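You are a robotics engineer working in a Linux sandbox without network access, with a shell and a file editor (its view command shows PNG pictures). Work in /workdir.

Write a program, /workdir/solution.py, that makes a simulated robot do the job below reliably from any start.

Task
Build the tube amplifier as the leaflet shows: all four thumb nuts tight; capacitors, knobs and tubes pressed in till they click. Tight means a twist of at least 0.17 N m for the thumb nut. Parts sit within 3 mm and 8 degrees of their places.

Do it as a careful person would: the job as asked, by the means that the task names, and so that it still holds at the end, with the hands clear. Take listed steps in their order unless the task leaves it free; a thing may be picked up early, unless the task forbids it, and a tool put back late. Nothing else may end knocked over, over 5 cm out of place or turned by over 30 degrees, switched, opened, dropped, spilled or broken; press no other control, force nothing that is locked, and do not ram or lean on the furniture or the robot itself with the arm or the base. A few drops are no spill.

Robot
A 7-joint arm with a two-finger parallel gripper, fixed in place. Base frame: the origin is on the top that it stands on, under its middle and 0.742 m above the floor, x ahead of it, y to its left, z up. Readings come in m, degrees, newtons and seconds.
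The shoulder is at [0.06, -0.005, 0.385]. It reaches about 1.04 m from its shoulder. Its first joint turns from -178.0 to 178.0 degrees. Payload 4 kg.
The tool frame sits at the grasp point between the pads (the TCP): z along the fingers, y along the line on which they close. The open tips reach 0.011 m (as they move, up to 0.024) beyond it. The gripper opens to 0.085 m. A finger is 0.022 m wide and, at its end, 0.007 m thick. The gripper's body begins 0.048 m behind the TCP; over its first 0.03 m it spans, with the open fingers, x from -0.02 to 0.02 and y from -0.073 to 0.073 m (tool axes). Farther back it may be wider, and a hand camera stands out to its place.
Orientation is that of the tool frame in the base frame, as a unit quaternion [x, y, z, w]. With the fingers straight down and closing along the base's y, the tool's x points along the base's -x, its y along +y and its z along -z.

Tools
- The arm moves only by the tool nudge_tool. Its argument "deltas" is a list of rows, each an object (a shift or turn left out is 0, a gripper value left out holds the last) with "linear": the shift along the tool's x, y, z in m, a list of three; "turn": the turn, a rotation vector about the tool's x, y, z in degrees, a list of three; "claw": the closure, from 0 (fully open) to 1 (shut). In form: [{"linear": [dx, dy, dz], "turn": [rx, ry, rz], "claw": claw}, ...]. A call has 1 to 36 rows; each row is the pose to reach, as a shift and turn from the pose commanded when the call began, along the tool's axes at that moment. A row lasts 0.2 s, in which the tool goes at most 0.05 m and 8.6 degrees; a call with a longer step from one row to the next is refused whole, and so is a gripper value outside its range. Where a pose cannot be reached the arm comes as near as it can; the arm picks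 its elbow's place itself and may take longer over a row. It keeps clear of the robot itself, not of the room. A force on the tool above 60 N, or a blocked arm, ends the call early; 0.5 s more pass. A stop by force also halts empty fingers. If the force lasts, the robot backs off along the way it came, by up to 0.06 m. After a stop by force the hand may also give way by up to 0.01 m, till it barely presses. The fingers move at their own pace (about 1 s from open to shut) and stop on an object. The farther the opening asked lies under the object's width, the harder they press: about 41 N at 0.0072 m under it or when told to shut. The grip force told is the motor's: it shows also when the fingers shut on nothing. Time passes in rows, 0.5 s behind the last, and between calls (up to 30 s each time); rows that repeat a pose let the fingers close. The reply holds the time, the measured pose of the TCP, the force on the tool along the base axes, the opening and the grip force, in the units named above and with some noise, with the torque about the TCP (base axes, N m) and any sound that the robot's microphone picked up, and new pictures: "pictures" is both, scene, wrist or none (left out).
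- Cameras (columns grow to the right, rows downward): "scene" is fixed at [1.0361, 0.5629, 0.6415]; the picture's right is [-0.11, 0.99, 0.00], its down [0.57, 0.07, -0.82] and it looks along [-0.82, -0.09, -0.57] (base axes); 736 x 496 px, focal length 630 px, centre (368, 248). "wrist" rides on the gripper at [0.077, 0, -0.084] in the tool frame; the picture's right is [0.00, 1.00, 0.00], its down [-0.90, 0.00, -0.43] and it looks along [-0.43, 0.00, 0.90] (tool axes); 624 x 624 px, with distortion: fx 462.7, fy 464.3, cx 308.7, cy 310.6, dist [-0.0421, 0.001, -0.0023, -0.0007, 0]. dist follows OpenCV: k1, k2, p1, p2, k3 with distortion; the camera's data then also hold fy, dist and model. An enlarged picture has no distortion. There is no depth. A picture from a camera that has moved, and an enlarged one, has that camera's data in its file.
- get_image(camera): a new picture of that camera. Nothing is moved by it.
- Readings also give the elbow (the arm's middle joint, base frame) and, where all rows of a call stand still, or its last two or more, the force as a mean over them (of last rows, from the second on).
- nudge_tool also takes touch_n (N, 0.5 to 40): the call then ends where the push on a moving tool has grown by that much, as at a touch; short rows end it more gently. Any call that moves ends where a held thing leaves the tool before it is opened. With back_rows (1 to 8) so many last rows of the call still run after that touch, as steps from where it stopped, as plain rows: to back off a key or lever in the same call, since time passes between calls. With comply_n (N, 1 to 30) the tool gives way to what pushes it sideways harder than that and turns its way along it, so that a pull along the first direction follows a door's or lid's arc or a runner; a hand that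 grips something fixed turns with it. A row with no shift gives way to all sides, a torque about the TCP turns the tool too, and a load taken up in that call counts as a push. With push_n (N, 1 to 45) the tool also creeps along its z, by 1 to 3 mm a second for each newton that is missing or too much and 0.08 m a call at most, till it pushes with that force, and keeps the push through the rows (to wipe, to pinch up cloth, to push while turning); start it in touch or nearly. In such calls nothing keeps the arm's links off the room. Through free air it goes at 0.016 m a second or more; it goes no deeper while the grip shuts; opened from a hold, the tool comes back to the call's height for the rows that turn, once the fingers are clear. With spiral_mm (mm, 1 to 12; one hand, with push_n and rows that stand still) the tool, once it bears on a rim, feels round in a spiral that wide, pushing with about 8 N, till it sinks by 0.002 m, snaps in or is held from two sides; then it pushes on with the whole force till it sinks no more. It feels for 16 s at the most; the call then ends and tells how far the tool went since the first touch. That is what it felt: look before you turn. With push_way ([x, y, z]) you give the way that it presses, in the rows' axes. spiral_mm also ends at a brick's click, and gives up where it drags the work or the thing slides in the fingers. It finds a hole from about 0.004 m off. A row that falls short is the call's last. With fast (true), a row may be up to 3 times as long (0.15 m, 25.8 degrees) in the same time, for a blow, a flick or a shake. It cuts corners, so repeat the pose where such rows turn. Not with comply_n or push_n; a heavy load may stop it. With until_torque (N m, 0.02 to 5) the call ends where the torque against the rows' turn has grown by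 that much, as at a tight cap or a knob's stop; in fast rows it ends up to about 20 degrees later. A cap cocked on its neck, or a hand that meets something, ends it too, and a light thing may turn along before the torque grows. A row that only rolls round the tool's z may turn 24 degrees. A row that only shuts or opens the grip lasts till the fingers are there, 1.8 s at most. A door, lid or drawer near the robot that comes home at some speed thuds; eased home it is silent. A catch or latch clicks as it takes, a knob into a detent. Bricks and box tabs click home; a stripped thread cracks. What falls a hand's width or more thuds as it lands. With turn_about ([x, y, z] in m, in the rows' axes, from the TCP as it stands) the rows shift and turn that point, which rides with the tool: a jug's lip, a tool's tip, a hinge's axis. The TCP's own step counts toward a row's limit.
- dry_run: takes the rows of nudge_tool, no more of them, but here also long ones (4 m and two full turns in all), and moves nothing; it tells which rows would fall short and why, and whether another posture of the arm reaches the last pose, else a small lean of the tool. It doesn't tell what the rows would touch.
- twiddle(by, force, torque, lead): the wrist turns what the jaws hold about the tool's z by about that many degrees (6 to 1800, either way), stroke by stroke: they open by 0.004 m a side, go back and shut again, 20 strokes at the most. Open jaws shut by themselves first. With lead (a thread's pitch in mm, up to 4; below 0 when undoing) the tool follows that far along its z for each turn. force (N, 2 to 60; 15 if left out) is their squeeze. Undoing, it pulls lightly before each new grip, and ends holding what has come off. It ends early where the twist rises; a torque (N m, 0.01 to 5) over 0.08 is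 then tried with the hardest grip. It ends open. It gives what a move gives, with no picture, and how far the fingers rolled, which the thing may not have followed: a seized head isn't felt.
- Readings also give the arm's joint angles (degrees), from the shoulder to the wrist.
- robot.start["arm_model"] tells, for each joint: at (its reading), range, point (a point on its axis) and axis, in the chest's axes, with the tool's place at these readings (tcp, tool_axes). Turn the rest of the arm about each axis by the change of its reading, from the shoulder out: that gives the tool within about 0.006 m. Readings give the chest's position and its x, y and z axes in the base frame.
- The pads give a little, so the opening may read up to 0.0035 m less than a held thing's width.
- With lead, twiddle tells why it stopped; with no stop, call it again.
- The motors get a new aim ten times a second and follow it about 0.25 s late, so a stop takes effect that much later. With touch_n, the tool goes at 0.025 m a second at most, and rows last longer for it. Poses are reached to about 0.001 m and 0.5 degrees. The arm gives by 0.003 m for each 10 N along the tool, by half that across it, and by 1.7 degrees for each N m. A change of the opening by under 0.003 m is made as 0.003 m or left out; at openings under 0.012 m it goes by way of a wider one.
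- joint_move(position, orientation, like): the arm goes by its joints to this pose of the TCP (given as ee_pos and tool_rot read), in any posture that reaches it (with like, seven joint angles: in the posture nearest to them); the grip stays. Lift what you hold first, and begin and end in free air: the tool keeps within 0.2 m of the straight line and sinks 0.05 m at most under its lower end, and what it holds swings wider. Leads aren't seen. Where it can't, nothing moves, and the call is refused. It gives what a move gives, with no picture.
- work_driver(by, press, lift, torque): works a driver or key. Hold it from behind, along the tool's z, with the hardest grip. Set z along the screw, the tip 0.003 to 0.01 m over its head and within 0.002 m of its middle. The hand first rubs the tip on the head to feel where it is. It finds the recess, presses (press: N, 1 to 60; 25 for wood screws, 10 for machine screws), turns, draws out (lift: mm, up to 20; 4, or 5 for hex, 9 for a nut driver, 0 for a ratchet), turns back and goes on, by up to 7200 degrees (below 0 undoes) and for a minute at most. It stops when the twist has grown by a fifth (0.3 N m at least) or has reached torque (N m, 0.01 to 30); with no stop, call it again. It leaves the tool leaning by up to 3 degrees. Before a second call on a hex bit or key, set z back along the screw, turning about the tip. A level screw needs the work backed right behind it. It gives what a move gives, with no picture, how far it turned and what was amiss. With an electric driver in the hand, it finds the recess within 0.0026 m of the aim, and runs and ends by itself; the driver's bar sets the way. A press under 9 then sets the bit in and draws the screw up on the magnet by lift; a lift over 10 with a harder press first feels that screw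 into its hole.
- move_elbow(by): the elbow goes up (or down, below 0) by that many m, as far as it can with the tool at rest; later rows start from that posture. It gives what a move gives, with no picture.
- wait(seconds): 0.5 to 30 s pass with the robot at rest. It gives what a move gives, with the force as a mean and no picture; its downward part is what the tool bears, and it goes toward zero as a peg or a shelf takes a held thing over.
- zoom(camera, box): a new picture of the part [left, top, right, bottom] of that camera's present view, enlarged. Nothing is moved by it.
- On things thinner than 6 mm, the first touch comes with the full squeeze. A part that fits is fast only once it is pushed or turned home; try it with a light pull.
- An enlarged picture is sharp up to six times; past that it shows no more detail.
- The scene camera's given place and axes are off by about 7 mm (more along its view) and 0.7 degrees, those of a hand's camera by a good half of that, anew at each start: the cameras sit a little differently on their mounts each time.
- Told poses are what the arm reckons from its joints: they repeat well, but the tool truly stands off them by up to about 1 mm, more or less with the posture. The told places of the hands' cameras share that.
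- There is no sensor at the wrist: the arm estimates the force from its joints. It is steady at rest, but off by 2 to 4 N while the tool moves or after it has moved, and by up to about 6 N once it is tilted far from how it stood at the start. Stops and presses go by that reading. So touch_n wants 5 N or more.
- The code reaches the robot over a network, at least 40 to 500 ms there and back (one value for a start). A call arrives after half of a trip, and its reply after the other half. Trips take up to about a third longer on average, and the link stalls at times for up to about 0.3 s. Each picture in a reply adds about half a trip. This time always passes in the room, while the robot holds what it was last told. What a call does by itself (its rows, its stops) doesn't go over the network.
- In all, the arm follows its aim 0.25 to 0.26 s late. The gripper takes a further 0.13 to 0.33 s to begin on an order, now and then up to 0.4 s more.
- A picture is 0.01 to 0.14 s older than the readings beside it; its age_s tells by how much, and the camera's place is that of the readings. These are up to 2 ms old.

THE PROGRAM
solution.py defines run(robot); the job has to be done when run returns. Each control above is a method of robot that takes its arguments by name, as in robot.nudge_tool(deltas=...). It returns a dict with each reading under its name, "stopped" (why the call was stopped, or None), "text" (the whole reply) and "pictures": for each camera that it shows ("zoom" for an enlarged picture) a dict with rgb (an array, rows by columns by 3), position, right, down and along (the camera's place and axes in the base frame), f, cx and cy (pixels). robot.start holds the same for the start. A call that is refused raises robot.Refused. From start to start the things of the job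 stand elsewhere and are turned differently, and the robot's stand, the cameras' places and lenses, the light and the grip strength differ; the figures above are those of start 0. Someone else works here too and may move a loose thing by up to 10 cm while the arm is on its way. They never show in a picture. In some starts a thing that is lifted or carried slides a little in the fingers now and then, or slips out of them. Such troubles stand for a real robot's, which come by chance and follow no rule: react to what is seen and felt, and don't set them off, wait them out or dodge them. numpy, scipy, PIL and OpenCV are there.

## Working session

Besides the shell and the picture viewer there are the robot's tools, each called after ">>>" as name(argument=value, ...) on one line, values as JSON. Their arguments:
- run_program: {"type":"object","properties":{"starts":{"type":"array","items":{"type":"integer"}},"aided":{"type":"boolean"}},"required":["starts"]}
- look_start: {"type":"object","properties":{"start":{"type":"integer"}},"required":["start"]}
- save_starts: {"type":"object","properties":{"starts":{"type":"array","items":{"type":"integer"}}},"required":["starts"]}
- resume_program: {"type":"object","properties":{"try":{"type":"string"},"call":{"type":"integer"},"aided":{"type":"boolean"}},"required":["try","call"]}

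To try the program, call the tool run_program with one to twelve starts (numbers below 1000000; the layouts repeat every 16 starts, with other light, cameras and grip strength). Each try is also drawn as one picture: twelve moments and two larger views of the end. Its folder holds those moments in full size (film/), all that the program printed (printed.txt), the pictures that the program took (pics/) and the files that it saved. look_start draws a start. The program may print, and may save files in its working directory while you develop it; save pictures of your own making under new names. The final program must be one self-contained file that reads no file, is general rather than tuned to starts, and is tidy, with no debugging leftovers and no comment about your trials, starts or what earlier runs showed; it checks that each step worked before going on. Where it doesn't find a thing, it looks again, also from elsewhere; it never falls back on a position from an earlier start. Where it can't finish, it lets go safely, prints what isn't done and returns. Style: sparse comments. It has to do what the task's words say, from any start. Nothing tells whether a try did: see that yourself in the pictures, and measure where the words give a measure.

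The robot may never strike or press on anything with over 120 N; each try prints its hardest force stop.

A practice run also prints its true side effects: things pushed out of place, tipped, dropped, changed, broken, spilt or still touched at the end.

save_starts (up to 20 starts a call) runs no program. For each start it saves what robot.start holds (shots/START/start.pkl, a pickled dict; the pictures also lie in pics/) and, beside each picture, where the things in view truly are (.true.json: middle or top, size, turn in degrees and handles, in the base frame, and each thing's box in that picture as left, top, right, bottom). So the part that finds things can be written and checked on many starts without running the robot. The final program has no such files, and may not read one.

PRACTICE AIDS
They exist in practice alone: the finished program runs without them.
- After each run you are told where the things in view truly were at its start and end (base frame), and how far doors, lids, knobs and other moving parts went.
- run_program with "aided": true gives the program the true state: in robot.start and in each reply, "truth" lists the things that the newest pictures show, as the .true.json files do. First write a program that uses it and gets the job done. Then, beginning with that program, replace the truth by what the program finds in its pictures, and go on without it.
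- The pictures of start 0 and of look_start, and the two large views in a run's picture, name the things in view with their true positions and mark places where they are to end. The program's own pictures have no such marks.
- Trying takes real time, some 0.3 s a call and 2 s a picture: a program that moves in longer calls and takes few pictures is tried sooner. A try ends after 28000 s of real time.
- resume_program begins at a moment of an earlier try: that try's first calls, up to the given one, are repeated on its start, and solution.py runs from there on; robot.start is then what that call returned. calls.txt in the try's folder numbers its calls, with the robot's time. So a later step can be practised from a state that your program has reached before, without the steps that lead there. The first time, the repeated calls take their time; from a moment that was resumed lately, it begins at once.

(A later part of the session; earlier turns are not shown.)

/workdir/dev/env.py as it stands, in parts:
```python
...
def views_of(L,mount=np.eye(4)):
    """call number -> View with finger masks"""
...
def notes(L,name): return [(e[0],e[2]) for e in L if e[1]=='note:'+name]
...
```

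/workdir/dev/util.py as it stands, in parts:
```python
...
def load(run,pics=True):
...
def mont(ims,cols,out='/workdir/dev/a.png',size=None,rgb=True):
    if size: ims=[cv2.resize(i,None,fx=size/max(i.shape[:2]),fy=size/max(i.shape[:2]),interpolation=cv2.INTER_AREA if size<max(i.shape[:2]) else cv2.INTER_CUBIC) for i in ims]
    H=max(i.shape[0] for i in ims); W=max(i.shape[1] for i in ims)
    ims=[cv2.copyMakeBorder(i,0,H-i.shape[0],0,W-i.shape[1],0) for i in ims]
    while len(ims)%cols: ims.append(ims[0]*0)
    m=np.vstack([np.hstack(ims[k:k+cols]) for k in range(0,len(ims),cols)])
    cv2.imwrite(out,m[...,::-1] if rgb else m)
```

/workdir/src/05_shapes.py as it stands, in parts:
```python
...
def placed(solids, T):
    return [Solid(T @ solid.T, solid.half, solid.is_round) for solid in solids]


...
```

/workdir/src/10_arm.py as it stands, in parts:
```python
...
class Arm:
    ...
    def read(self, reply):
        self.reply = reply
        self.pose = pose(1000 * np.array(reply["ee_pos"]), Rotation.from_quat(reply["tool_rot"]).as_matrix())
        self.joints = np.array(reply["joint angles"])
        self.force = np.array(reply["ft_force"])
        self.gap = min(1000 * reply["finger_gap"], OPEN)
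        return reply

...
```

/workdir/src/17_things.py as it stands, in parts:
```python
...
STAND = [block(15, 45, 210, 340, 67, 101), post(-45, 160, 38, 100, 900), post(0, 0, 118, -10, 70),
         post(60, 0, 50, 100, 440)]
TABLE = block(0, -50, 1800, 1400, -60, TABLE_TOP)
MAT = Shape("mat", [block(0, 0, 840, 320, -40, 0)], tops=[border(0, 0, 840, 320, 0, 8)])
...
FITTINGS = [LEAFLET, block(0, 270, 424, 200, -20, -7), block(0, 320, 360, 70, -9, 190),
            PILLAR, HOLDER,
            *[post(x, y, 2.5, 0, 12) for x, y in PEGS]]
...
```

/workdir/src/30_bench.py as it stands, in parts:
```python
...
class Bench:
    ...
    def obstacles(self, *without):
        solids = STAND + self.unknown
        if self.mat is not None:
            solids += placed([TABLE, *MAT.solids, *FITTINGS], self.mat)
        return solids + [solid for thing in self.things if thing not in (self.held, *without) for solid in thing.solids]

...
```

```bash
cd /workdir; cat src/27_parts.py src/30_bench.py src/33_spot.py
```

```text
class Patch:
    """A square of a view round a point, with its edges' directions as doubled angles."""

    def __init__(self, view, point, half, density):
        self.view, self.half = view, half
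        self.pitch, self.middle = view.scale(point) / density, view.project(point)
        pixels = self.middle + self.pitch * grid(half, half, 1)[..., :2]
        self.rgb = sample(view.soft(max(round(self.pitch) / 2, 0.7)), pixels)
        logs = np.log(self.rgb + 12)
        field = np.sum((cv2.Scharr(logs, -1, 1, 0) + 1j * cv2.Scharr(logs, -1, 0, 1)) ** 2, axis=-1) / 32 ** 2
        field /= np.abs(field) + 0.5 * ndimage.maximum_filter(np.abs(field), 5) + 0.025 ** 2
        self.field = (1.5 * field * ndimage.minimum_filter(view.shows(pixels), 3)).astype(np.complex64)

    def cells(self, points):
        return (self.view.project(points) - self.middle) / self.pitch + self.half

    def trace(self, T, points, tangents):
        """The cells of an outline, and the factors that make matching edges count as 1."""
        start, end = self.cells(apply(T, points)), self.cells(apply(T, points + 0.1 * tangents))
        return start, (-(unit(end - start) @ [1, -1j]) ** 2).astype(np.complex64)


def likely_axes(shape):
    tilts, step = ((0, 62, 77, 92, 107), 7) if shape is TUBE else ((0, 17, 30, 42, 58, 74, 90), 12)
    return np.array([rot(side * Z) @ rot(tilt * Y) @ Z for tilt in tilts
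                     for side in np.linspace(0, 360, int(360 / step * np.sin(np.radians(tilt))) + 1, endpoint=False)])


def guess_poses(views, palette, shape, point, radius, levels):
    """Poses on one of the levels, with the part's core near the point, that suit the views; the best first."""
    density = 0.75 if shape is TUBE else 1.0
    axes = likely_axes(shape)
    spots = grid(radius, radius, 1 / density).reshape(-1, 3)
    spots = spots[norm(spots) <= radius] + point * [1, 1, 0] + np.multiply.outer(levels, Z)[:, None]
    offsets = shape.depth(axes)[:, None] * Z - shape.core * axes * [1, 1, 0]
    scores = np.zeros((len(axes), *spots.shape[:2]))
    margin = int(1.2 * density * np.hypot(shape.radius, shape.half - shape.core)) + 2
    half = int(density * (radius + 20))
    for view in views:
        patch = Patch(view, point, half + margin, density)
        windows = np.lib.stride_tricks.sliding_window_view(patch.field, (2 * half + 1,) * 2)
        colour = cv2.GaussianBlur(palette.likeness(shape, patch.rgb), (0, 0), 3)[margin:-margin, margin:-margin]
        for score, axis, offset in zip(scores, axes, offsets):
            T = pose(spots.mean((0, 1)) + offset, rot(swing(Z, axis)))
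            cells, factors = patch.trace(T, *shape.outline(apply(inverse(T), view.eye), 2 / density))
            column, row = np.clip(cells - patch.cells(apply(T, shape.core * Z)) + margin + 0.5, 0, 2 * margin).astype(int).T
            match = np.tensordot(factors, windows[row, column], 1).real / len(cells) + 0.2 * colour
            score += sample(match, patch.cells(spots + offset + shape.core * axis) - margin, border=cv2.BORDER_CONSTANT)
    scores = scores.reshape(len(axes), -1)
    order = np.argsort(-scores.max(1))
    return pose(spots.reshape(-1, 3)[scores.argmax(1)] + offsets, rot(swing(Z, axes)))[order]


def agreement(views, palette, shape, T, others=()):
    """How well edges and colour bear out a part at T, from 0 to about 1."""
    edges, colours = [], []
    for view in views:
        patch = Patch(view, T[:3, 3], int(4 * max(shape.half, shape.radius)), min(view.scale(T[:3, 3]), 2))
        cells, factors = patch.trace(T, *seen_outline(view, shape, T, others))
        edges += list((factors * (sample(np.dstack([patch.field.real, patch.field.imag]), cells) @ [1, 1j])).real)
        inside = np.concatenate([rim(0, 0, 0.8 * shape.radius, shape.core + z)[0] for z in (-3, 3)])
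        colours.append(palette.likeness(shape, sample(patch.rgb, patch.cells(apply(T, inside)))).mean())
    agreement.last = np.sum(edges) / (len(edges) + 10), np.mean(colours)  #D
    return np.sum(edges) / (len(edges) + 10) * min(0.3 + (4 if shape is TUBE else 2) * np.mean(colours), 1)


def match_part(views, palette, shape, point, radius, levels, others=()):
    """The best pose of a part near the point, after how well it agrees with the views."""
    tried, found = [], []
    for T in guess_poses(views, palette, shape, point, radius, levels)[:30]:
        slants = [angle_between(T[:3, 2], axis) for axis in tried]
        if len(tried) < 4 and all(20 < slant < (181 if shape is TUBE else 160) for slant in slants) or T[2, 2] == 1:
            tried.append(T[:3, 2])
            upright = T[2, 2] == 1
            for reaches in ([2, 1.5], [1, 0.8]):
                T, _ = fit_pose(views, shape, T, [2, 2, 1, *[0 if upright else 5] * 3], reaches, others)
            found.append((agreement(views, palette, shape, T, others) + 0.03 * upright, T))
    return max(found, key=lambda one: one[0])


# ---------------------------------------------------------------- moving and looking

class Thing:
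    def __init__(self, shape, T):
        self.shape, self.T = shape, T
        self.fitted, self.failed = False, []

    @property
    def solids(self):
        return placed(self.shape.solids, self.T)


class Bench:
    """What is known of the workbench, and the arm's ways over it."""

    def __init__(self, robot):
        self.robot, self.arm = robot, Arm(robot)
        self.mount, self.mat, self.palette = None, None, None
        self.things = []
        self.held, self.grip = None, None
        self.unknown = [block(0, 0, 3000, 3000, -100, 90)]

    def obstacles(self, *without):
        solids = STAND + self.unknown
        if self.mat is not None:
            solids += placed([TABLE, *MAT.solids, *FITTINGS], self.mat)
        return solids + [solid for thing in self.things if thing not in (self.held, *without) for solid in thing.solids]

    def ground(self, points):
        """The height of the highest flat top under each point."""
        slabs = placed([*MAT.solids, HOLDER], self.mat) + [
            thing.solids[0] for thing in self.things if thing is not self.held and not isinstance(thing.shape, Round)]
        heights = np.full(np.shape(points)[:-1], self.mat[2, 3] + TABLE_TOP)
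        for slab in slabs:
            over = slab.distance(points * [1, 1, 0] + slab.T[2, 3] * Z) < 0
            heights = np.where(over, np.maximum(heights, slab.T[2, 3] + slab.half[2]), heights)
        return heights

    def levels(self, point, radius):
        return np.unique(self.ground(point + grid(radius, radius, 8)).round(2))

    def body(self, gap=None):
        """The hand and what it holds, as spheres."""
        spheres = hand_spheres(self.arm.gap if gap is None else gap)
        if self.held:
            spheres = np.concatenate([spheres, np.pad(apply(self.grip, self.held.shape.skin), [(0, 0), (0, 1)])])
        return spheres

    def routes(self, goal, gap):
        """Ways to goal, as the poses to rise to and to sink from, whose first and last legs are free."""
        arm, solids = self.arm, self.obstacles()
        for outward, height in itertools.product((0, 70), (0, 110, 160, 220, 320, 420)):
            stops = []
            for T, body in ((arm.aim, self.body()), (goal, self.body(gap))):
                out = (T[:3, 3] - arm.shoulder) * [1, 1, 0]
                top = shifted(T, max(height - T[2, 3], 0) * Z + outward * np.sign(520 - norm(out)) * unit(out))
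                room = clearance(np.array([T, *arm.line(T, top, 10)]), body, solids, 15)
                if room.min() >= room[0] - 1:
                    stops.append(top)
            if len(stops) == 2:
                yield stops

    def travel(self, goal, gap=None, beyond=None):
        """Goes to goal through free air, into a posture from which the arm can go on to beyond."""
        arm, solids = self.arm, self.obstacles()
        beyond = goal if beyond is None else beyond
        body, ideal = np.concatenate([self.body(), self.body(gap)]), arm.posture(beyond)

        def path(*stops):
            return np.concatenate([arm.line(a, b, 12, 4) for a, b in zip(stops, stops[1:])])

        def usable(q):
            return np.all((q > np.minimum(JOINT_SPAN[0], q[0] - 3)) & (q < np.maximum(JOINT_SPAN[1], q[0] + 3)))

        for rise, sink in self.routes(goal, gap):
            if clearance(path(rise, sink), body, solids, 15).min() >= 15:
                q = arm.track(arm.joints, path(arm.aim, rise, sink, goal, beyond))
                if usable(q) and strain(q[-1]) < min(strain(ideal) + 1, 100):
                    self.foreseen = q[-1]  #D
                    return self.glide([rise, sink, goal], gap)
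        for rise, sink in self.routes(goal, gap):
            up, down = arm.track(arm.joints, path(arm.aim, rise)), arm.track(ideal, path(beyond, goal, sink))
            swept = np.array([arm.links(q)[0] for q in np.linspace(up[-1], down[-1], 50)])
            if usable(up) and strain(down).max() < 100 and clearance(swept, body, solids, 40).min() >= 40:
                print('  JOINTS', ideal.round(), end=' ')  #D
                self.glide([rise])
                try:
                    if arm.by_joints(sink, down[-1]):
                        raise Trouble("the arm was stopped on its way")
                except self.robot.Refused:
                    raise Trouble("the arm found no way") from None
                return self.glide([sink, sink, goal], gap)
        raise Trouble("there is no free way")

    def glide(self, stops, gap=None):
        """Runs straight from stop to stop; the fingers move between the first two."""
        arm, poses, gaps = self.arm, [], []
        for k, (a, b) in enumerate(zip([arm.aim, *stops], stops)):
            leg = [] if np.allclose(a, b) else [a] * bool(poses) + list(arm.line(a, b))
            if k == 1 and gap is not None and abs(gap - arm.gap) > 2:
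                leg += [b] * int(3 + abs(gap - arm.gap) / 17 - len(leg))
            poses += leg
            gaps += [gap if k else None] * len(leg)
        stopped = arm.follow(poses, gaps)
        if stopped:
            print(arm.reply['text'])  #D
            raise Trouble(f"the arm stopped on its way ({stopped})")

    def viewpoints(self, point, distance, wanted, wide, without):
        """Tool poses from which the camera sees the point from about the wanted side, the best first."""
        arm, wanted = self.arm, unit(wanted)
        leans = [0 * X] + [lean * rot(side * Z) @ X for lean in (10, 20, 32, 45) for side in range(0, 360, 45)]
        sides = rot(swing(Z, wanted)) @ rot(leans)
        slants = [(0, 0), (6, 0)] if wide else list(itertools.product((-3, 9, 20), (-16, 0, 16)))
        rays = rot([[up, across, 0] for up, across in slants])
        rolls = rot(np.arange(0, 360, 20)[:, None] * Z) @ DOWN
        cameras = sides[:, None, None] @ rolls[:, None] @ np.swapaxes(rays, 1, 2)
        eyes = point + distance * sides[:, None, None, :, 2]
        cameras = pose(eyes, cameras).reshape(-1, 4, 4)
        poses = cameras @ inverse(LENS)
        q = arm.posture(poses)
        cost = (angle_between(cameras[:, :3, 3] - point, wanted) / 6 + norm(q - arm.joints) / 80 + 1.5 * strain(q)
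                + angle_between(poses[:, :3, 2], -Z) / 60)
        poses = poses[np.argsort(cost)[:np.sum(cost < 100)]]
        solids = self.obstacles()
        screens = [solid for solid in self.obstacles(*without) if solid.distance(point) > 1]
        for first in range(0, len(poses), 40):
            some = poses[first:first + 40]
            free = clearance(some, self.body(None if self.held else OPEN), solids) > 18
            yield from some[free & ~hidden(point, (some @ LENS)[:, :3, 3], screens)]

    def picture(self, point=None, half=None):
        """A picture from the hand's camera: all that it sees, or half mm round a point."""
        size = np.array(self.robot.start["pictures"]["wrist"]["rgb"].shape[1::-1])
        mount = np.eye(4) if self.mount is None else self.mount
        low, span = np.zeros(2), size
        if half:
            whole = View(self.robot.start["pictures"]["wrist"], mount)
            local = apply(inverse(self.arm.pose @ LENS @ mount), point)
            span = np.clip(2 * half * whole.focal[0] / local[2], size / 6, size)
            low = np.clip(whole.pixels(local) - span / 2, 0, size - span)
        box = np.round(np.r_[low, low + span]).astype(int).tolist()
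        view = View(self.robot.zoom(camera="wrist", box=box)["pictures"]["zoom"], mount)
        view.tool = view.told @ inverse(LENS)
        view.blinds = placed(hand_blinds(self.arm.gap), view.tool)
        for solid in view.blinds:
            view.cover(solid.corners(10 if self.mount is None else 1))
        return view

    def look(self, point, distance, wanted=Z, half=None, without=()):
        for goal in itertools.islice(self.viewpoints(point, distance, wanted, half is None, without), 0, 30, 10):
            try:
                self.travel(goal, None if self.held else OPEN)
                return self.picture(point, half)
            except Trouble as trouble:  #D
                print('look', trouble)  #D
            except Trouble:
                continue
        raise Trouble("no place to look from")


def blobs(bench, views, shape, atop=False):
    """Points where the views show a patch of a part's colour, the clearest first; atop includes the big parts."""
    points = apply(bench.mat, grid(570, 365, 2) - 48 * Y)
    points[..., 2] = bench.ground(points) + min(shape.half, 12)
    votes, count = np.zeros((2, *points.shape[:2]), np.float32)
    screens = STAND[:3] + placed([LEAFLET, PILLAR], bench.mat) + [
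        solid for thing in bench.things if thing is not bench.held for solid in thing.solids
        if solid.half[0] < 50 or not atop]
    for view in views:
        view = view.without(screens)
        pixels = view.project(points)
        looks = [bench.palette.likeness(like, view.soft(1)) for like in ((TUBE, PLATE) if shape is TUBE else (shape,))]
        votes += sample(np.max(looks, axis=0), pixels) * view.shows(pixels)
        count += view.shows(pixels)
    share = votes / np.maximum(count, 1)
    blobs.map = np.dstack([share, share, count == 0])  #D
    narrow, wide = (np.ones((2 * int(shape.radius * k) + 1,) * 2) for k in (0.25, 1))
    share = cv2.morphologyEx(cv2.morphologyEx(share, cv2.MORPH_TOPHAT, wide), cv2.MORPH_OPEN, narrow)
    strength = cv2.GaussianBlur(share, (0, 0), (shape.radius + shape.half) / 8)
    peaks = (strength == ndimage.maximum_filter(strength, 7)) & (strength > 0.1)
    blobs.last = np.sort(strength[peaks])[::-1]  #D
    found = list(points[peaks][np.argsort(-strength[peaks])])
    return [apply(bench.mat, [x, y, 20]) for x, y in HOLES if shape is TUBE] + found


def match_near(bench, views, shape, point, radius, without=()):
    others = [solid for solid in bench.obstacles(*without) if solid.distance(point) < 250]
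    showing = [view for view in views if view.shows(view.project(point + grid(8, 8, 8))).all()
               and not hidden(point[None] + 8 * Z, view.eye, others)[0]]
    if not showing:
        return 0.0, None
    showing.sort(key=lambda view: norm(view.eye - point))
    levels = bench.levels(point, radius + shape.half + 10)
    if shape is TUBE and placed([HOLDER], bench.mat)[0].distance(point) < 40:
        levels = np.r_[levels, bench.mat[2, 3] + 2.7]
    return match_part(showing[:3], bench.palette, shape, point, radius, levels, others)


def match_slab(bench, views, shape, point, half, without=()):
    """The pose of a big part whose foot is level with the point, and the share of its outline that shows."""
    slab = shape.solids[0]
    top = (slab.T[2, 3] + slab.half[2]) * Z
    T, _ = find_rectangle([view.without(placed([LEAFLET, PILLAR], bench.mat)) for view in views],
                          lambda view: bench.palette.likeness(shape, view.soft(1.5)), 2 * slab.half[:2],
                          pose(point + top, bench.mat[:3, :3]), half)
    others = [] if bench.unknown else bench.obstacles(*without)
    fits = [fit_pose(views, shape, shifted(T, -top) @ turned(angle * Z), [8, 8, 12 * (bench.mount is None), 0, 0, 3],
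                     [7, 5, 3, 2, 1.5], others) for angle in (0, 180)[:1 if shape is PLINTH else 2]]
    return max(fits, key=lambda fit: fit[1])


def close_views(bench, point, half, sides, without=()):
    """Enlarged views of a point, from those of the sides that the camera gets to."""
    views, sides = [], list(sides)
    while sides:
        eye = (bench.arm.pose @ LENS)[:3, 3]
        side = sides.pop(int(np.argmin(angle_between(np.array(sides), eye - point))))
        with contextlib.suppress(Trouble):
            views.append(bench.look(point, 250, side, half, without))
    return views


def flanks(bench, point):
    across = np.cross(Z, unit((point - bench.arm.shoulder) * [1, 1, 0]))
    return [Z + 0.45 * across, Z - 0.45 * across]


def taken(bench, T):
    return any(solid.distance(T[:3, 3]) < 3 for thing in bench.things for solid in thing.solids)


def add_parts(bench, views, shape, atop=False):
    """Adds the parts of this kind that the views show to the known things; doubtful ones get a close look."""
    def missing():
        return COUNTS[shape] - sum(thing.shape is shape for thing in bench.things)

    radius, sure = 12 - shape.core, {TUBE: 0.45, CAPACITOR: 0.45}.get(shape, 0.55)
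    found = [match_near(bench, views, shape, point, radius)
             for point in blobs(bench, views, shape, atop)[:missing() + (7 if shape is TUBE else 5)]]
    for score, T in sorted(found, key=lambda one: -one[0]):
        if missing() and score > 0.5 * sure and not taken(bench, T):
            print(shape.name, round(score, 2), end=' ')  #D
            if score < sure:
                close = close_views(bench, T[:3, 3], 60, flanks(bench, T[:3, 3]))
                score, T = match_near(bench, close, shape, T[:3, 3], radius)
            if score > 0.75 * sure and not taken(bench, T):
                bench.things.append(Thing(shape, T))
            print(round(score, 2), T is not None and where(bench, T))  #D
```

```bash
cd /workdir; cat src/40_planning.py src/45_survey.py dev/logger.py dev/tail.py dev/e8.py; cat dev/env.py dev/util.py dev/fake.py
```

```text
# ---------------------------------------------------------------- planning

Move = collections.namedtuple("Move", "cost pitch width gap grip take leave")
BACK = pose(-45 * Z)
LIFT = 16 * Z
PITCHES = (0, 10, 20, 30, 35, 45, 55, 60, 75, 90, 105, 120, 135, 150)


def grips(shape, pitch):
    """Ways to hold a thing across its handle with the hand pitched against it: costs and poses in the tool frame."""
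    middle, half, tip = shape.handle.T[:3, 3], shape.handle.half[2] - 1, tip_reach(2 * shape.handle.half[0])
    line = middle + np.linspace(-half, half, 40)[:, None] * Z
    found = []
    for along, bite, side in itertools.product(np.linspace(-1, 1, 3) * (half - 6) if half > 8 else [0],
                                               (1, 2, 3, 4, 5, 7, 9, 12), (-8, -4, 0, 4, 8) if pitch else [0]):
        grip = pose([side, 0, tip - bite], rot(pitch * Y) @ DOWN @ rot(90 * Z)) @ pose(-middle - along * Z)
        x, _, z = apply(grip, line).T
        touching = (np.abs(x) < 10.5) & (z < tip - 0.5)
        length = touching.mean() * 2 * half
        if length > min(half, 8) and not (shape is TUBE and touching[0]):
            inset = np.mean(tip - z[touching])
            found.append((3 * max(1 - length / min(2 * half, 18), 0) + 5 / inset + max(inset - 11, 0) / 4
                          + (x[touching].mean() / 7) ** 2 + along * (shape is TUBE) / 20, grip))
    return tuple(map(np.array, zip(*found)))


def grip_families(shape, steepest):
    """Groups of like grips, as (pitch, width, costs, poses in the tool frame)."""
    for pitch in sorted({way * pitch for way in (-1, 1) for pitch in PITCHES if pitch <= steepest}, key=abs):
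        costs, held = grips(shape, pitch)
        for turn in {BOARD: (0, 180), PLATE: (0, 90, 180, 270)}.get(shape, [0]):
            yield pitch, 2 * shape.handle.half[0], costs, held @ turned(turn * Z)
    for way in (-90, 90) * (steepest == 180):
        bites = np.array([0.8, 0.5, 0.3]) * shape.radius
        yield 90, 2 * shape.half, 6 + 5 / bites, pose((tip_reach(2 * shape.half) - bites[:, None]) * Z, rot(way * X))


def reach_cost(arm, tools):
    """How awkward it is to work at these tool poses."""
    lean = angle_between(tools[..., :3, 2], -Z)
    return (np.max([strain(arm.posture(T)) for T in (tools, shifted(tools, 3 * LIFT), tools @ BACK)], axis=0)
            + (lean / 50) ** 2 + 100 * (lean > 80) + 2 * np.abs(tools[..., 2, 1]))


def room_cost(tools, gaps, solids, rise):
    """How cramped it is to come, grip and go at these tool poses; 100 where the hand does not fit."""
    hand = np.concatenate([hand_spheres(gap) for gap in gaps])
    fingers, rest = hand[hand[:, 3] < 5], hand[hand[:, 3] >= 5]
    cost = np.zeros(len(tools))
    for part, stop in ((fingers[fingers[:, 2] > fingers[:, 2].max() - 3], tools), (rest, tools), (fingers, tools),
                       (fingers, tools @ pose(-14 * Z)), (fingers, tools @ BACK), (rest, tools @ BACK),
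                       (rest, shifted(tools, rise)), (rest, shifted(tools @ BACK, LIFT))):
        least, enough = (3, 14) if part is rest else (1, 2.5)
        left = cost < 100
        room = clearance(stop[left], part, solids, enough)
        cost[left] = np.maximum(cost[left], np.where(room < least, 100, 1.5 * (enough - room) / (enough - least)))
    return cost


def plan_move(bench, thing, places, steepest=180, pitch_cost=0.0, skew=0):
    """The best way to take a thing and leave it at one of the places, or None.

    With skew, the closing fingers turn the thing by that angle.
    """
    arm, shape, solids = bench.arm, thing.shape, bench.obstacles(thing)
    starts, spins = [thing.T], np.eye(4)[None]
    if isinstance(shape, Round):
        axis = thing.T[:3, 2]
        pivots = [Z, -Z] if abs(axis[2]) < 0.5 else rot(np.arange(0, 360, 45)[:, None] * Z) @ X
        axes = list(rot(skew * np.array(pivots)) @ axis) if skew else [axis]
        axes += [-axis for axis in axes if shape is SPACER and axis[2] < 0.8]
        starts = [pose(thing.T[:3, 3], rot(heading(axis) * Z) @ rot(angle_between(axis, Z) * Y)) for axis in axes]
        spins = turned(np.arange(0, 360, 10)[:, None] * Z)
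    ends = [np.concatenate([T @ spins for T in poses]) for poses in (starts, places)]
    best = Move(50, *[None] * 6)
    for pitch, width, costs, held in grip_families(shape, steepest):
        gaps = np.minimum([width + 10 + skew, width + 8], OPEN)
        total = costs + pitch_cost * abs(pitch) + thing.failed.count((width, pitch)) * 2
        rough = [reach_cost(arm, end @ inverse(held[costs.argmin()])) for end in ends]
        chosen = []
        for end, gap, reach, rise, later in zip(ends, gaps, rough, (LIFT, 3 * LIFT), (rough[1].min(), 0)):
            tools = end @ inverse(held)[:, None]
            left = total[:, None] + reach + later < best.cost
            extra = np.full(left.shape, 100.0)
            if left.any():
                extra[left] = room_cost(tools[left], (gap, width), solids, rise)
                extra[extra < 100] += reach_cost(arm, tools[extra < 100])
            total = total + extra.min(1)
            chosen.append(tools[np.arange(len(held)), extra.argmin(1)])
        k = total.argmin()
        if total[k] < best.cost:
            best = Move(total[k], pitch, width, gaps[0], held[k], chosen[0][k], chosen[1][k])
    return best if best.width else None


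def free_spots(bench, count, without=()):
    """Points on the mat or the table, in easy reach, with room round them."""
    points = apply(bench.mat, grid(500, 260, 20) - 110 * Y).reshape(-1, 3)
    around = bench.ground(points[:, None] + grid(40, 40, 20).reshape(-1, 3))
    points[:, 2] = around.max(1)
    fixed = bench.obstacles(*without)
    room = np.min([solid.distance(points + 6 * Z) for solid in fixed if solid.half[0] < 400], axis=0)
    cost = (np.abs(norm((points - bench.arm.shoulder)[:, :2]) - 540) / 5 - np.minimum(room, 110)
            + 1000 * ((np.ptp(around, axis=1) > 1) | (room < 30)))
    found = []
    for _ in range(count):
        found.append(points[cost.argmin()])
        cost += 100 * (norm(points - found[-1]) < 90)
    return found


def plan_regrasp(bench, thing):
    """A move that leaves a part where it is easier to take: upright, about to tip upright, or else on its side."""
    shape, spots = thing.shape, free_spots(bench, 2, [thing])

    def resting(tilt, sides):
        turns = [(spot, rot((heading(bench.arm.shoulder - spot) + side) * Z) @ rot(tilt * Y))
                 for spot in spots for side in sides]
        return [pose(spot + shape.depth(R[:, 2]) * Z, R) for spot, R in turns]

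    choices = [(resting(0, [0]), 90)] * (shape is not TUBE) + [(resting(30, (120, 180, 240)), 90)] * (shape in (NUT, KNOB))
    choices.append((resting(92 if shape is TUBE else 90, (-50, 0, 50)), 180))
    for skew in (0, 20, 35, 50) if abs(thing.T[2, 2]) < 0.5 else (0, 10):
        for places, steepest in choices:
            move = plan_move(bench, thing, places, steepest - skew, skew=skew)
            if move:
                return move
    return None


# ---------------------------------------------------------------- surveying

def find_mat(bench):
    views = [View(bench.robot.start["pictures"]["scene"], np.eye(4))]
    for bearing in (45, 20, 65, 0):
        spot = bench.arm.shoulder * [1, 1, 0] + rot(bearing * Z) @ X * 520
        for _ in range(3):
            views.append(bench.look(spot, 640))
            T, share = find_rectangle(views, blue_sheet, (840, 320), pose([300, 300, 4]), 900)
            print('mat', T[:3, 3], heading(T[:3, 0]), share)  #D
            if share < 0.4:
                break
            if norm(T[:3, 3] - spot) < 50 and share > 0.75:
                bench.mat = T if T[:3, 1] @ (T[:3, 3] - bench.arm.shoulder) > 0 else T @ turned(180 * Z)
                bench.palette = Palette(views[1:], bench.mat)
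                return
            spot = T[:3, 3]
    raise Trouble("the mat is not to be seen")


def fit_mount(views, T, mount, reaches, fingers):
    """Refines the camera's mount and the board's pose together; with the open fingers in view, the lens too."""
    def changed(x):
        lens = np.eye(3) + np.array([[x[12], 0, x[13]], [0, x[12], x[14]], [0, 0, 0]]) / 100
        return nudged(mount, x[6:]) @ pose(rotation=lens)

    points, tangents = pad_edges(OPEN)
    sights = []
    for view in views:
        view.remount(mount)
        sights.append((view, *seen_outline(view, BOARD, T),
                       lambda x, told=view.told: inverse(told @ changed(x)) @ nudged(T, x)))
        if fingers:
            sights.append((view, points, tangents, lambda x: inverse(LENS @ changed(x))))
    x, share = fit_edges(sights, [9, 9, 0 if fingers else 9, 0, 0, 3, 9, 9, 9, 1, 1, 1] + [0.3 * fingers] * 3, reaches)
    return nudged(T, x), changed(x), share


def match_fingers(views, mount, distance=280):
    """Of the mounts that see the same at that distance, the one that lays the pads' edges best on the pictures."""
    shifts = np.array(list(itertools.product(*[np.arange(-4, 4.1, 0.4)] * 2, np.arange(-6, 6.1, 0.6))))
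    zooms = np.eye(3) - shifts[:, 2, None, None] / distance * np.diag(Z)
    mounts = mount @ pose(shifts, rot(np.degrees(np.cross(shifts, Z) / distance)) @ zooms)
    points, tangents = pad_edges(OPEN)
    back = inverse(LENS @ mounts)
    start, end = (views[0].pixels(p @ np.swapaxes(back[:, :3, :3], 1, 2) + back[:, None, :3, 3])
                  for p in (points, points + tangents))
    across = unit(end - start)[..., ::-1] * [1, -1]
    steps = [norm(sample(view.soft(1), start + across) - sample(view.soft(1), start - across)) for view in views]
    return mounts[np.sqrt(steps).sum((0, 2)).argmax()]


def refine_mount(views, T, mount):
    T, mount, _ = fit_mount(views, T, match_fingers(views, mount), [1.5, 1, 0.7], True)
    return fit_mount(views, T, mount, [0.7, 0.5], True)


def calibrate(bench):
    """Finds how the hand's camera truly sits, from views of the board; returns the board's pose and the views."""
    for spot in ((-230, 40), (0, 0), (250, 0), (-100, -220), (200, -220)):
        views = [bench.look(apply(bench.mat, [*spot, 0]), 420)]
        T, share = match_slab(bench, views, BOARD, bench.mat[:3, 3], 600)
        if share > 0.7:
            break
    seen = [T[:3, 3]]
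    for lean, side, distance in ((0, 0, 240), (28, -110, 300), (25, -10, 270), (20, 60, 300), (25, 180, 260)):
        views.append(bench.look(T[:3, 3], distance, bench.mat[:3, :3] @ rot(side * Z) @ rot(lean * Y) @ Z))
        T, share = match_slab(bench, views[-1:], BOARD, T[:3, 3], 240)
        print('board', T[:3, 3], share)  #D
        if share < 0.7:
            raise Trouble("the board is not to be seen")
        seen.append(T[:3, 3])
    slopes = np.concatenate([np.c_[np.eye(3), -view.told[:3, :3]] for view in views])
    x = np.linalg.lstsq(slopes, np.concatenate(seen), rcond=None)[0]
    T, mount = pose(x[:3], T[:3, :3]), pose(x[3:])
    for reaches in ([5, 4, 3], [2, 1.5, 1]):
        T, mount, share = fit_mount(views, T, mount, reaches, False)
    print('mount', mount[:3, 3], rotvec(mount[:3, :3]), share, T[:3, 3])  #D
    if share < 0.7:
        raise Trouble("the views of the board do not agree")
    bench.mount = mount
    return T, views


def feel_height(bench):
    """Touches a free spot with the finger tips; returns how much higher it is than it looked."""
    arm, spot = bench.arm, free_spots(bench, 1)[0]
    tool = pose(spot + tip_reach(0) * Z, rot(heading(arm.shoulder - spot) * Z) @ DOWN)
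    bench.travel(shifted(tool, 35 * Z), 0)
    touched = (arm.follow(arm.line(arm.aim, shifted(tool, 7 * Z), 5), touch_n=8)
               or arm.follow(arm.line(arm.aim, shifted(tool, -10 * Z), 0.7), touch_n=6))
    rise = arm.pose[2, 3] - tool[2, 3]
    print('touch', rise, arm.reply['text'])  #D
    arm.follow(arm.line(arm.aim, shifted(tool, 45 * Z), 15))
    if not touched or abs(rise) > 7:
        raise Trouble("the bench is not where it looked to be")
    return rise


def overview(bench):
    spots = [(-270, 40), (-200, -200), (30, -250), (300, -250), (380, -30), (340, 200), (90, 110), (-90, 110), (60, -80)]
    views = []
    for x, y in spots:
        with contextlib.suppress(Trouble):
            views.append(bench.look(apply(bench.mat, [x, y, 0]), 400))
    return views


def survey(bench):
    """Finds the mat, the camera's mount, the height of the bench and all things on it."""
    find_mat(bench)
    board, board_views = calibrate(bench)
    bench.mat[2, 3] = board[2, 3]
    views = overview(bench)
    bench.mat, _ = find_rectangle(views, blue_sheet, (840, 320), bench.mat, 520)
    bench.mat, share = fit_pose(views, MAT, bench.mat, [9, 9, 0, 0, 0, 2], [14, 10, 6, 4, 2])
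    bench.palette = Palette(views, bench.mat)
    for shape in (PLINTH, BOARD, PLATE):
        T, share = match_slab(bench, views, shape, bench.mat[:3, 3], 580)
        print(shape.name, round(share, 2), where(bench, T))  #D
        bench.things.append(Thing(shape, T))
    for shape in COUNTS:
        add_parts(bench, views, shape)
    bench.unknown = []
    rise = feel_height(bench) * Z
    _, bench.mount, share = refine_mount(board_views, shifted(board, rise), bench.mount @ pose(-rise))
    print('mount', bench.mount[:3, 3], share)  #D
    bench.mat = shifted(bench.mat, rise)
    for view in views:
        view.remount(bench.mount)
    for thing in bench.things:
        thing.T, _ = fit_pose(views, thing.shape, shifted(thing.T, rise), [2, 2, 0, 0, 0, 1], [3, 2],
                              bench.obstacles(thing))



import pickle, time
np.set_printoptions(precision=2, suppress=True, linewidth=170)
class Logged:
    def __init__(s, robot):
        s._r = robot; s.start = robot.start; s.Refused = robot.Refused; s.n = 0
        s.f = open('log.pkl', 'wb'); s.put('start', {}, robot.start)
    def put(s, name, kw, r):
        r = dict(r)
        if r.get('pictures'):
            r['pictures'] = {k: {**v, 'rgb': cv2.imencode('.png', v['rgb'])[1]} for k, v in r['pictures'].items()}
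        pickle.dump((s.n, name, kw, r), s.f); s.f.flush()
    def note(s, name, **kw):
        pickle.dump((s.n, 'note:' + name, kw, {}), s.f); s.f.flush()
    def __getattr__(s, name):
        fn = getattr(s._r, name)
        def call(**kw):
            s.n += 1
            r = fn(**kw); s.put(name, kw, r); return r
        return call
def true_frame(robot):
    d = robot.start['truth']
    b=[t for t in d if 'board' in t['name']][0]; p=[t for t in d if 'plate' in t['name']][0]
    v=np.subtract(p['centre'],b['centre']); a=np.degrees(np.arctan2(v[1],v[0])-np.arctan2(-55,530))
    R=rot(a*Z)
    return pose(1000*np.r_[b['centre'][:2],b['foot_top_z'][0]]-R@[-260,60,0],R)
def where(b,T):
    P=inverse(b.mat)@T
    return f"{P[:3,3].round(1)} t{angle_between(P[:3,2],Z):.0f} h{heading(P[:3,2] if abs(P[2,2])<.99 else P[:3,0]):.1f}"
def save(b,name):
    R.note('state',label=name,start={k:v for k,v in b.robot.start.items()},mount=b.mount,mat=b.mat,pal=vars(b.palette),aim=b.arm.aim,grip=b.grip,
           held=b.things.index(b.held) if b.held else None,things=[{**vars(t),'shape':t.shape.name} for t in b.things])
    print('STATE',name,'call',R.n)
def restore(robot,run,name):
    import glob
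    f=open(glob.glob(f'/workdir/runs/{run}')[0]+'/log.pkl','rb')
    while True:
        e=pickle.load(f)
        if e[1]=='note:state' and e[2]['label']==name: break
    s=e[2]; now=robot.start; robot.start=s['start']; b=Bench(robot); b.unknown=[]; R.n=e[0]
    b.arm.read(now if 'ee_pos' in now else robot.wait(seconds=.5)); b.arm.aim=s['aim']
    b.mount,b.mat,b.grip=s['mount'],s['mat'],s['grip']; b.palette=Palette.__new__(Palette); vars(b.palette).update(s['pal'])
    S={x.name:x for x in (PLINTH,BOARD,PLATE,*COUNTS)}
    for t in s['things']:
        b.things.append(Thing(S[t['shape']],t['T'])); vars(b.things[-1]).update({**t,'shape':S[t['shape']]})
    if s['held'] is not None: b.held=b.things[s['held']]
    return b

_out = open('out.txt', 'w')
def print(*a, **k):
    import builtins, re, io
    s = io.StringIO(); builtins.print(*a, file=s, **k)
    _out.write(re.sub(r' +', ' ', s.getvalue()).replace('[ ', '[').replace(' ]', ']')); _out.flush()


_run = run
def run(robot):
    import traceback
    global R
    R = Logged(robot)
    try: _run(R)
    except Exception: print(traceback.format_exc())
def run(robot):
    b=Bench(robot); M=true_frame(robot)
    survey(b); print('mat err',(inverse(M)@b.mat)[:3,3],heading((inverse(M)@b.mat)[:3,0]))
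    save(b,'survey')
    P=b.things[0]
    for side in flanks(b,P.T[:3,3])+[Z-.5*b.mat[:3,1]]:
        b.look(apply(P.T,50*Z),270,side,without=[P]); robot.note('plinth')
        for x,y in STUDS: b.picture(apply(P.T,[x,y,52]),25); robot.note('stud')
    b.arm.read(robot.wait(seconds=.5)); save(b,'end')
import glob,sys
sys.path.insert(0,'/workdir/dev')
from util import *
exec(compile(''.join(open(f).read() for f in sorted(glob.glob('/workdir/src/*.py'))),'ALL','exec'))
def true_pose(r,name,k=0):
    t=[t for t in r['truth'] if name in t['name']][k]
    return pose(1000*np.r_[t['centre'][:2],t['foot_top_z'][0]],rot(t['yaw']*Z))
def draw(view,pts,img=None,k=1,col=(255,0,0)):
    if img is None: img=cv2.resize(view.rgb,None,fx=k,fy=k,interpolation=cv2.INTER_CUBIC)
    for p in (view.project(pts)+.5)*k-.5:
        if np.abs(p).max()<1e4: cv2.circle(img,(int(p[0]*16),int(p[1]*16)),14,col,-1,cv2.LINE_AA,4)
    return img
def views_of(L,mount=np.eye(4)):
    """call number -> View with finger masks"""
    V={}; gap=85
    for e in L:
        if 'finger_gap' in e[3]: gap=min(85,1000*e[3]['finger_gap'])
        if e[1]=='zoom' and e[2]['camera']=='wrist':
            v=View(e[3]['pictures']['zoom'],mount); v.tool=v.told@inverse(LENS); v.blinds=placed(hand_blinds(gap),v.tool); v.gap=gap; v.n=e[0]
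            for s in v.blinds: v.cover(s.corners(1))
            V[e[0]]=v
    return V
def notes(L,name): return [(e[0],e[2]) for e in L if e[1]=='note:'+name]
def sets(pat=('012_*','013_*','014_*','015_*')):
    for run in sorted(sum((glob.glob('/workdir/runs/'+p) for p in pat),[])):
        L=load(run); c=notes(L,'calib')
        if not c: continue
        k,c=c[0]; import os
        if not os.path.exists(run+'/cal.pkl'):
            views=[v for i,v in views_of(L,c['mount']).items() if i<=k][-5:]
            pickle.dump(fit_mount(views,c['board'],c['mount']),open(run+'/cal.pkl','wb'))
        if run.split('/')[-1]<'014': c['M']=c['M']@pose([0,10,0])
        c['board'],c['mount'],c['share']=pickle.load(open(run+'/cal.pkl','rb'))
        yield run.split('start')[-1],L,c,views_of(L,c['mount'])
_print=print
def print(*a,**k):
    import io,re
    s=io.StringIO(); _print(*a,file=s,**k); _print(re.sub(r' +',' ',s.getvalue()).replace('[ ','[').replace(' ]',']'),end='')
def wire(view,solids,img,k=1,col=(255,0,0)):
    for s in solids:
        if s.is_round:
            a=np.linspace(0,2*np.pi,25); lines=[np.c_[np.cos(a),np.sin(a),0*a+z] for z in (-1,1)]+[np.linspace([np.cos(t),np.sin(t),-1],[np.cos(t),np.sin(t),1],30) for t in a[::3]]*int(s.half[2]>100)
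        else:
            C=np.array(list(itertools.product((-1,1),repeat=3))); lines=[np.linspace(a,b,12) for a in C for b in C if (b-a).sum()==2 and np.abs(b-a).sum()==2]
        for l in lines:
            P=apply(s.T,l*s.half); P=P[(P-view.eye)@view.pose[:3,2]>30]
            if len(P)>1: cv2.polylines(img,[(((view.project(P)+.5)*k-.5)*16).astype(np.int32)],False,col,1,cv2.LINE_AA,4)
    return img
KIND={'brass spacer':SPACER,'capacitor':CAPACITOR,'thumb nut':NUT,'control knob':KNOB,'amplifier tube':TUBE}
def closes(L,V):
    G={}
    for n,k in notes(L,'close'): G.setdefault(str(k['t']),(k['t'],[]))[1].append(V[n])
    return list(G.values())
def crop(v,c,half,size=300,pts=None,txt=''):
    s=v.scale(c); k=size/(2*half*s); p=v.project(c)
    M=np.array([[k,0,size/2-k*p[0]],[0,k,size/2-k*p[1]]]); im=cv2.warpAffine(v.rgb,M,(size,size),flags=cv2.INTER_CUBIC)
    if pts is not None:
        for q in v.project(pts)@M[:,:2].T+M[:,2]: cv2.circle(im,(int(q[0]*16),int(q[1]*16)),12,(255,0,0),-1,cv2.LINE_AA,4)
    cv2.putText(im,txt,(2,12),0,.45,(255,0,255),1); return im
import pickle,cv2,glob,numpy as np,json
np.set_printoptions(precision=2, suppress=True, linewidth=170)
def load(run,pics=True):
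    if isinstance(run,int): run=glob.glob(f'/workdir/runs/{run:03d}_*')[0]
    f=open(run+'/log.pkl','rb'); L=[]
    while True:
        try: e=pickle.load(f)
        except (EOFError,pickle.UnpicklingError): return L
        if pics:
            for v in (e[3].get('pictures') or {}).values(): v['rgb']=cv2.imdecode(v['rgb'],1)
        L.append(e)
def mont(ims,cols,out='/workdir/dev/a.png',size=None,rgb=True):
    if size: ims=[cv2.resize(i,None,fx=size/max(i.shape[:2]),fy=size/max(i.shape[:2]),interpolation=cv2.INTER_AREA if size<max(i.shape[:2]) else cv2.INTER_CUBIC) for i in ims]
    H=max(i.shape[0] for i in ims); W=max(i.shape[1] for i in ims)
    ims=[cv2.copyMakeBorder(i,0,H-i.shape[0],0,W-i.shape[1],0) for i in ims]
    while len(ims)%cols: ims.append(ims[0]*0)
    m=np.vstack([np.hstack(ims[k:k+cols]) for k in range(0,len(ims),cols)])
    cv2.imwrite(out,m[...,::-1] if rgb else m)
# kinematic stand-in for the robot, to shake out bugs offline
from env import *
exec(open('/workdir/dev/logger.py').read().split('_out =')[0])
class Fake:
    class Refused(Exception): pass
    def __init__(s,n):
        s.start=pickle.load(open(f'/workdir/shots/{n}/start.pkl','rb')); s.r=dict(s.start); s.a=Arm(s); s.jm=0
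        s.start['truth']=json.load(open(f'/workdir/shots/{n}/pics/000_scene.true.json'))['things']
    def put(s,T,q,dt):
        r=s.r=dict(s.r); r.update({'ee_pos':T[:3,3]/1000,'tool_rot':Rotation.from_matrix(T[:3,:3]).as_quat(),'joint angles':q,'time':r['time']+dt,'stopped':None,'text':''}); s.a.read(r); return r
    def nudge_tool(s,deltas,**k):
        P=[s.a.pose@pose(1000*np.array(d['linear']),rot(d['turn'])) for d in deltas]
        for a,b in zip([s.a.pose]+P,P): assert norm((a-b)[:3,3])<50 and norm(rotvec(a[:3,:3].T@b[:3,:3]))<8.6
        r=s.put(P[-1],s.a.track(s.a.joints,np.repeat(P,2,0))[-1],.7+.2*len(P))
        if 'claw' in deltas[-1]: r['finger_gap']=.0853*(1-deltas[-1]['claw'])
        return r
    def joint_move(s,position,orientation,like):
        s.jm+=1
        return s.put(pose(1000*np.array(position),Rotation.from_quat(orientation).as_matrix()),np.array(like),1+np.abs(like-s.a.joints).max()/21)
```

```bash
cd /workdir; python3 - <<'E'
import re
p='src/30_bench.py'; s=open(p).read()
s=s.replace("""        solids = STAND + self.unknown
        if self.mat is not None:
            solids += placed([TABLE, *MAT.solids, *FITTINGS], self.mat)
""","""        solids = STAND + ([] if self.mat is None else placed([TABLE, *MAT.solids, *FITTINGS], self.mat))
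""")
s=s.replace("arm, solids = self.arm, self.obstacles()\n","arm, solids = self.arm, self.obstacles() + self.unknown\n")
s=s.replace("        solids = self.obstacles()\n        screens","        solids = self.obstacles() + self.unknown\n        screens")
open(p,'w').write(s)
p='src/33_spot.py'; s=open(p).read()
s=s.replace("    others = [] if bench.unknown else bench.obstacles(*without)\n","    others = [] if bench.unknown else bench.obstacles(*without)\n")
open(p,'w').write(s)
E
grep -n "unknown" src/*.py
cat > dev/t.py <<'E'
from env import *
L=load('/workdir/runs/014_start8'); st=notes(L,'state')[-1][1]
V=views_of(L,st['mount'])
ims=[V[n].rgb for n,_ in notes(L,'plinth')]
mont(ims,3,size=620)
ims=[V[n].rgb for n,_ in notes(L,'stud')]
mont(ims,4,size=420,out='dev/b.png')
E
python3 dev/t.py
```

```text
src/30_bench.py:21:        self.unknown = [block(0, 0, 3000, 3000, -100, 90)]
src/30_bench.py:49:        arm, solids = self.arm, self.obstacles() + self.unknown
src/30_bench.py:63:        arm, solids = self.arm, self.obstacles() + self.unknown
src/30_bench.py:123:        solids = self.obstacles() + self.unknown
src/33_spot.py:46:    others = [] if bench.unknown else bench.obstacles(*without)
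src/45_survey.py:124:    bench.unknown = []
```

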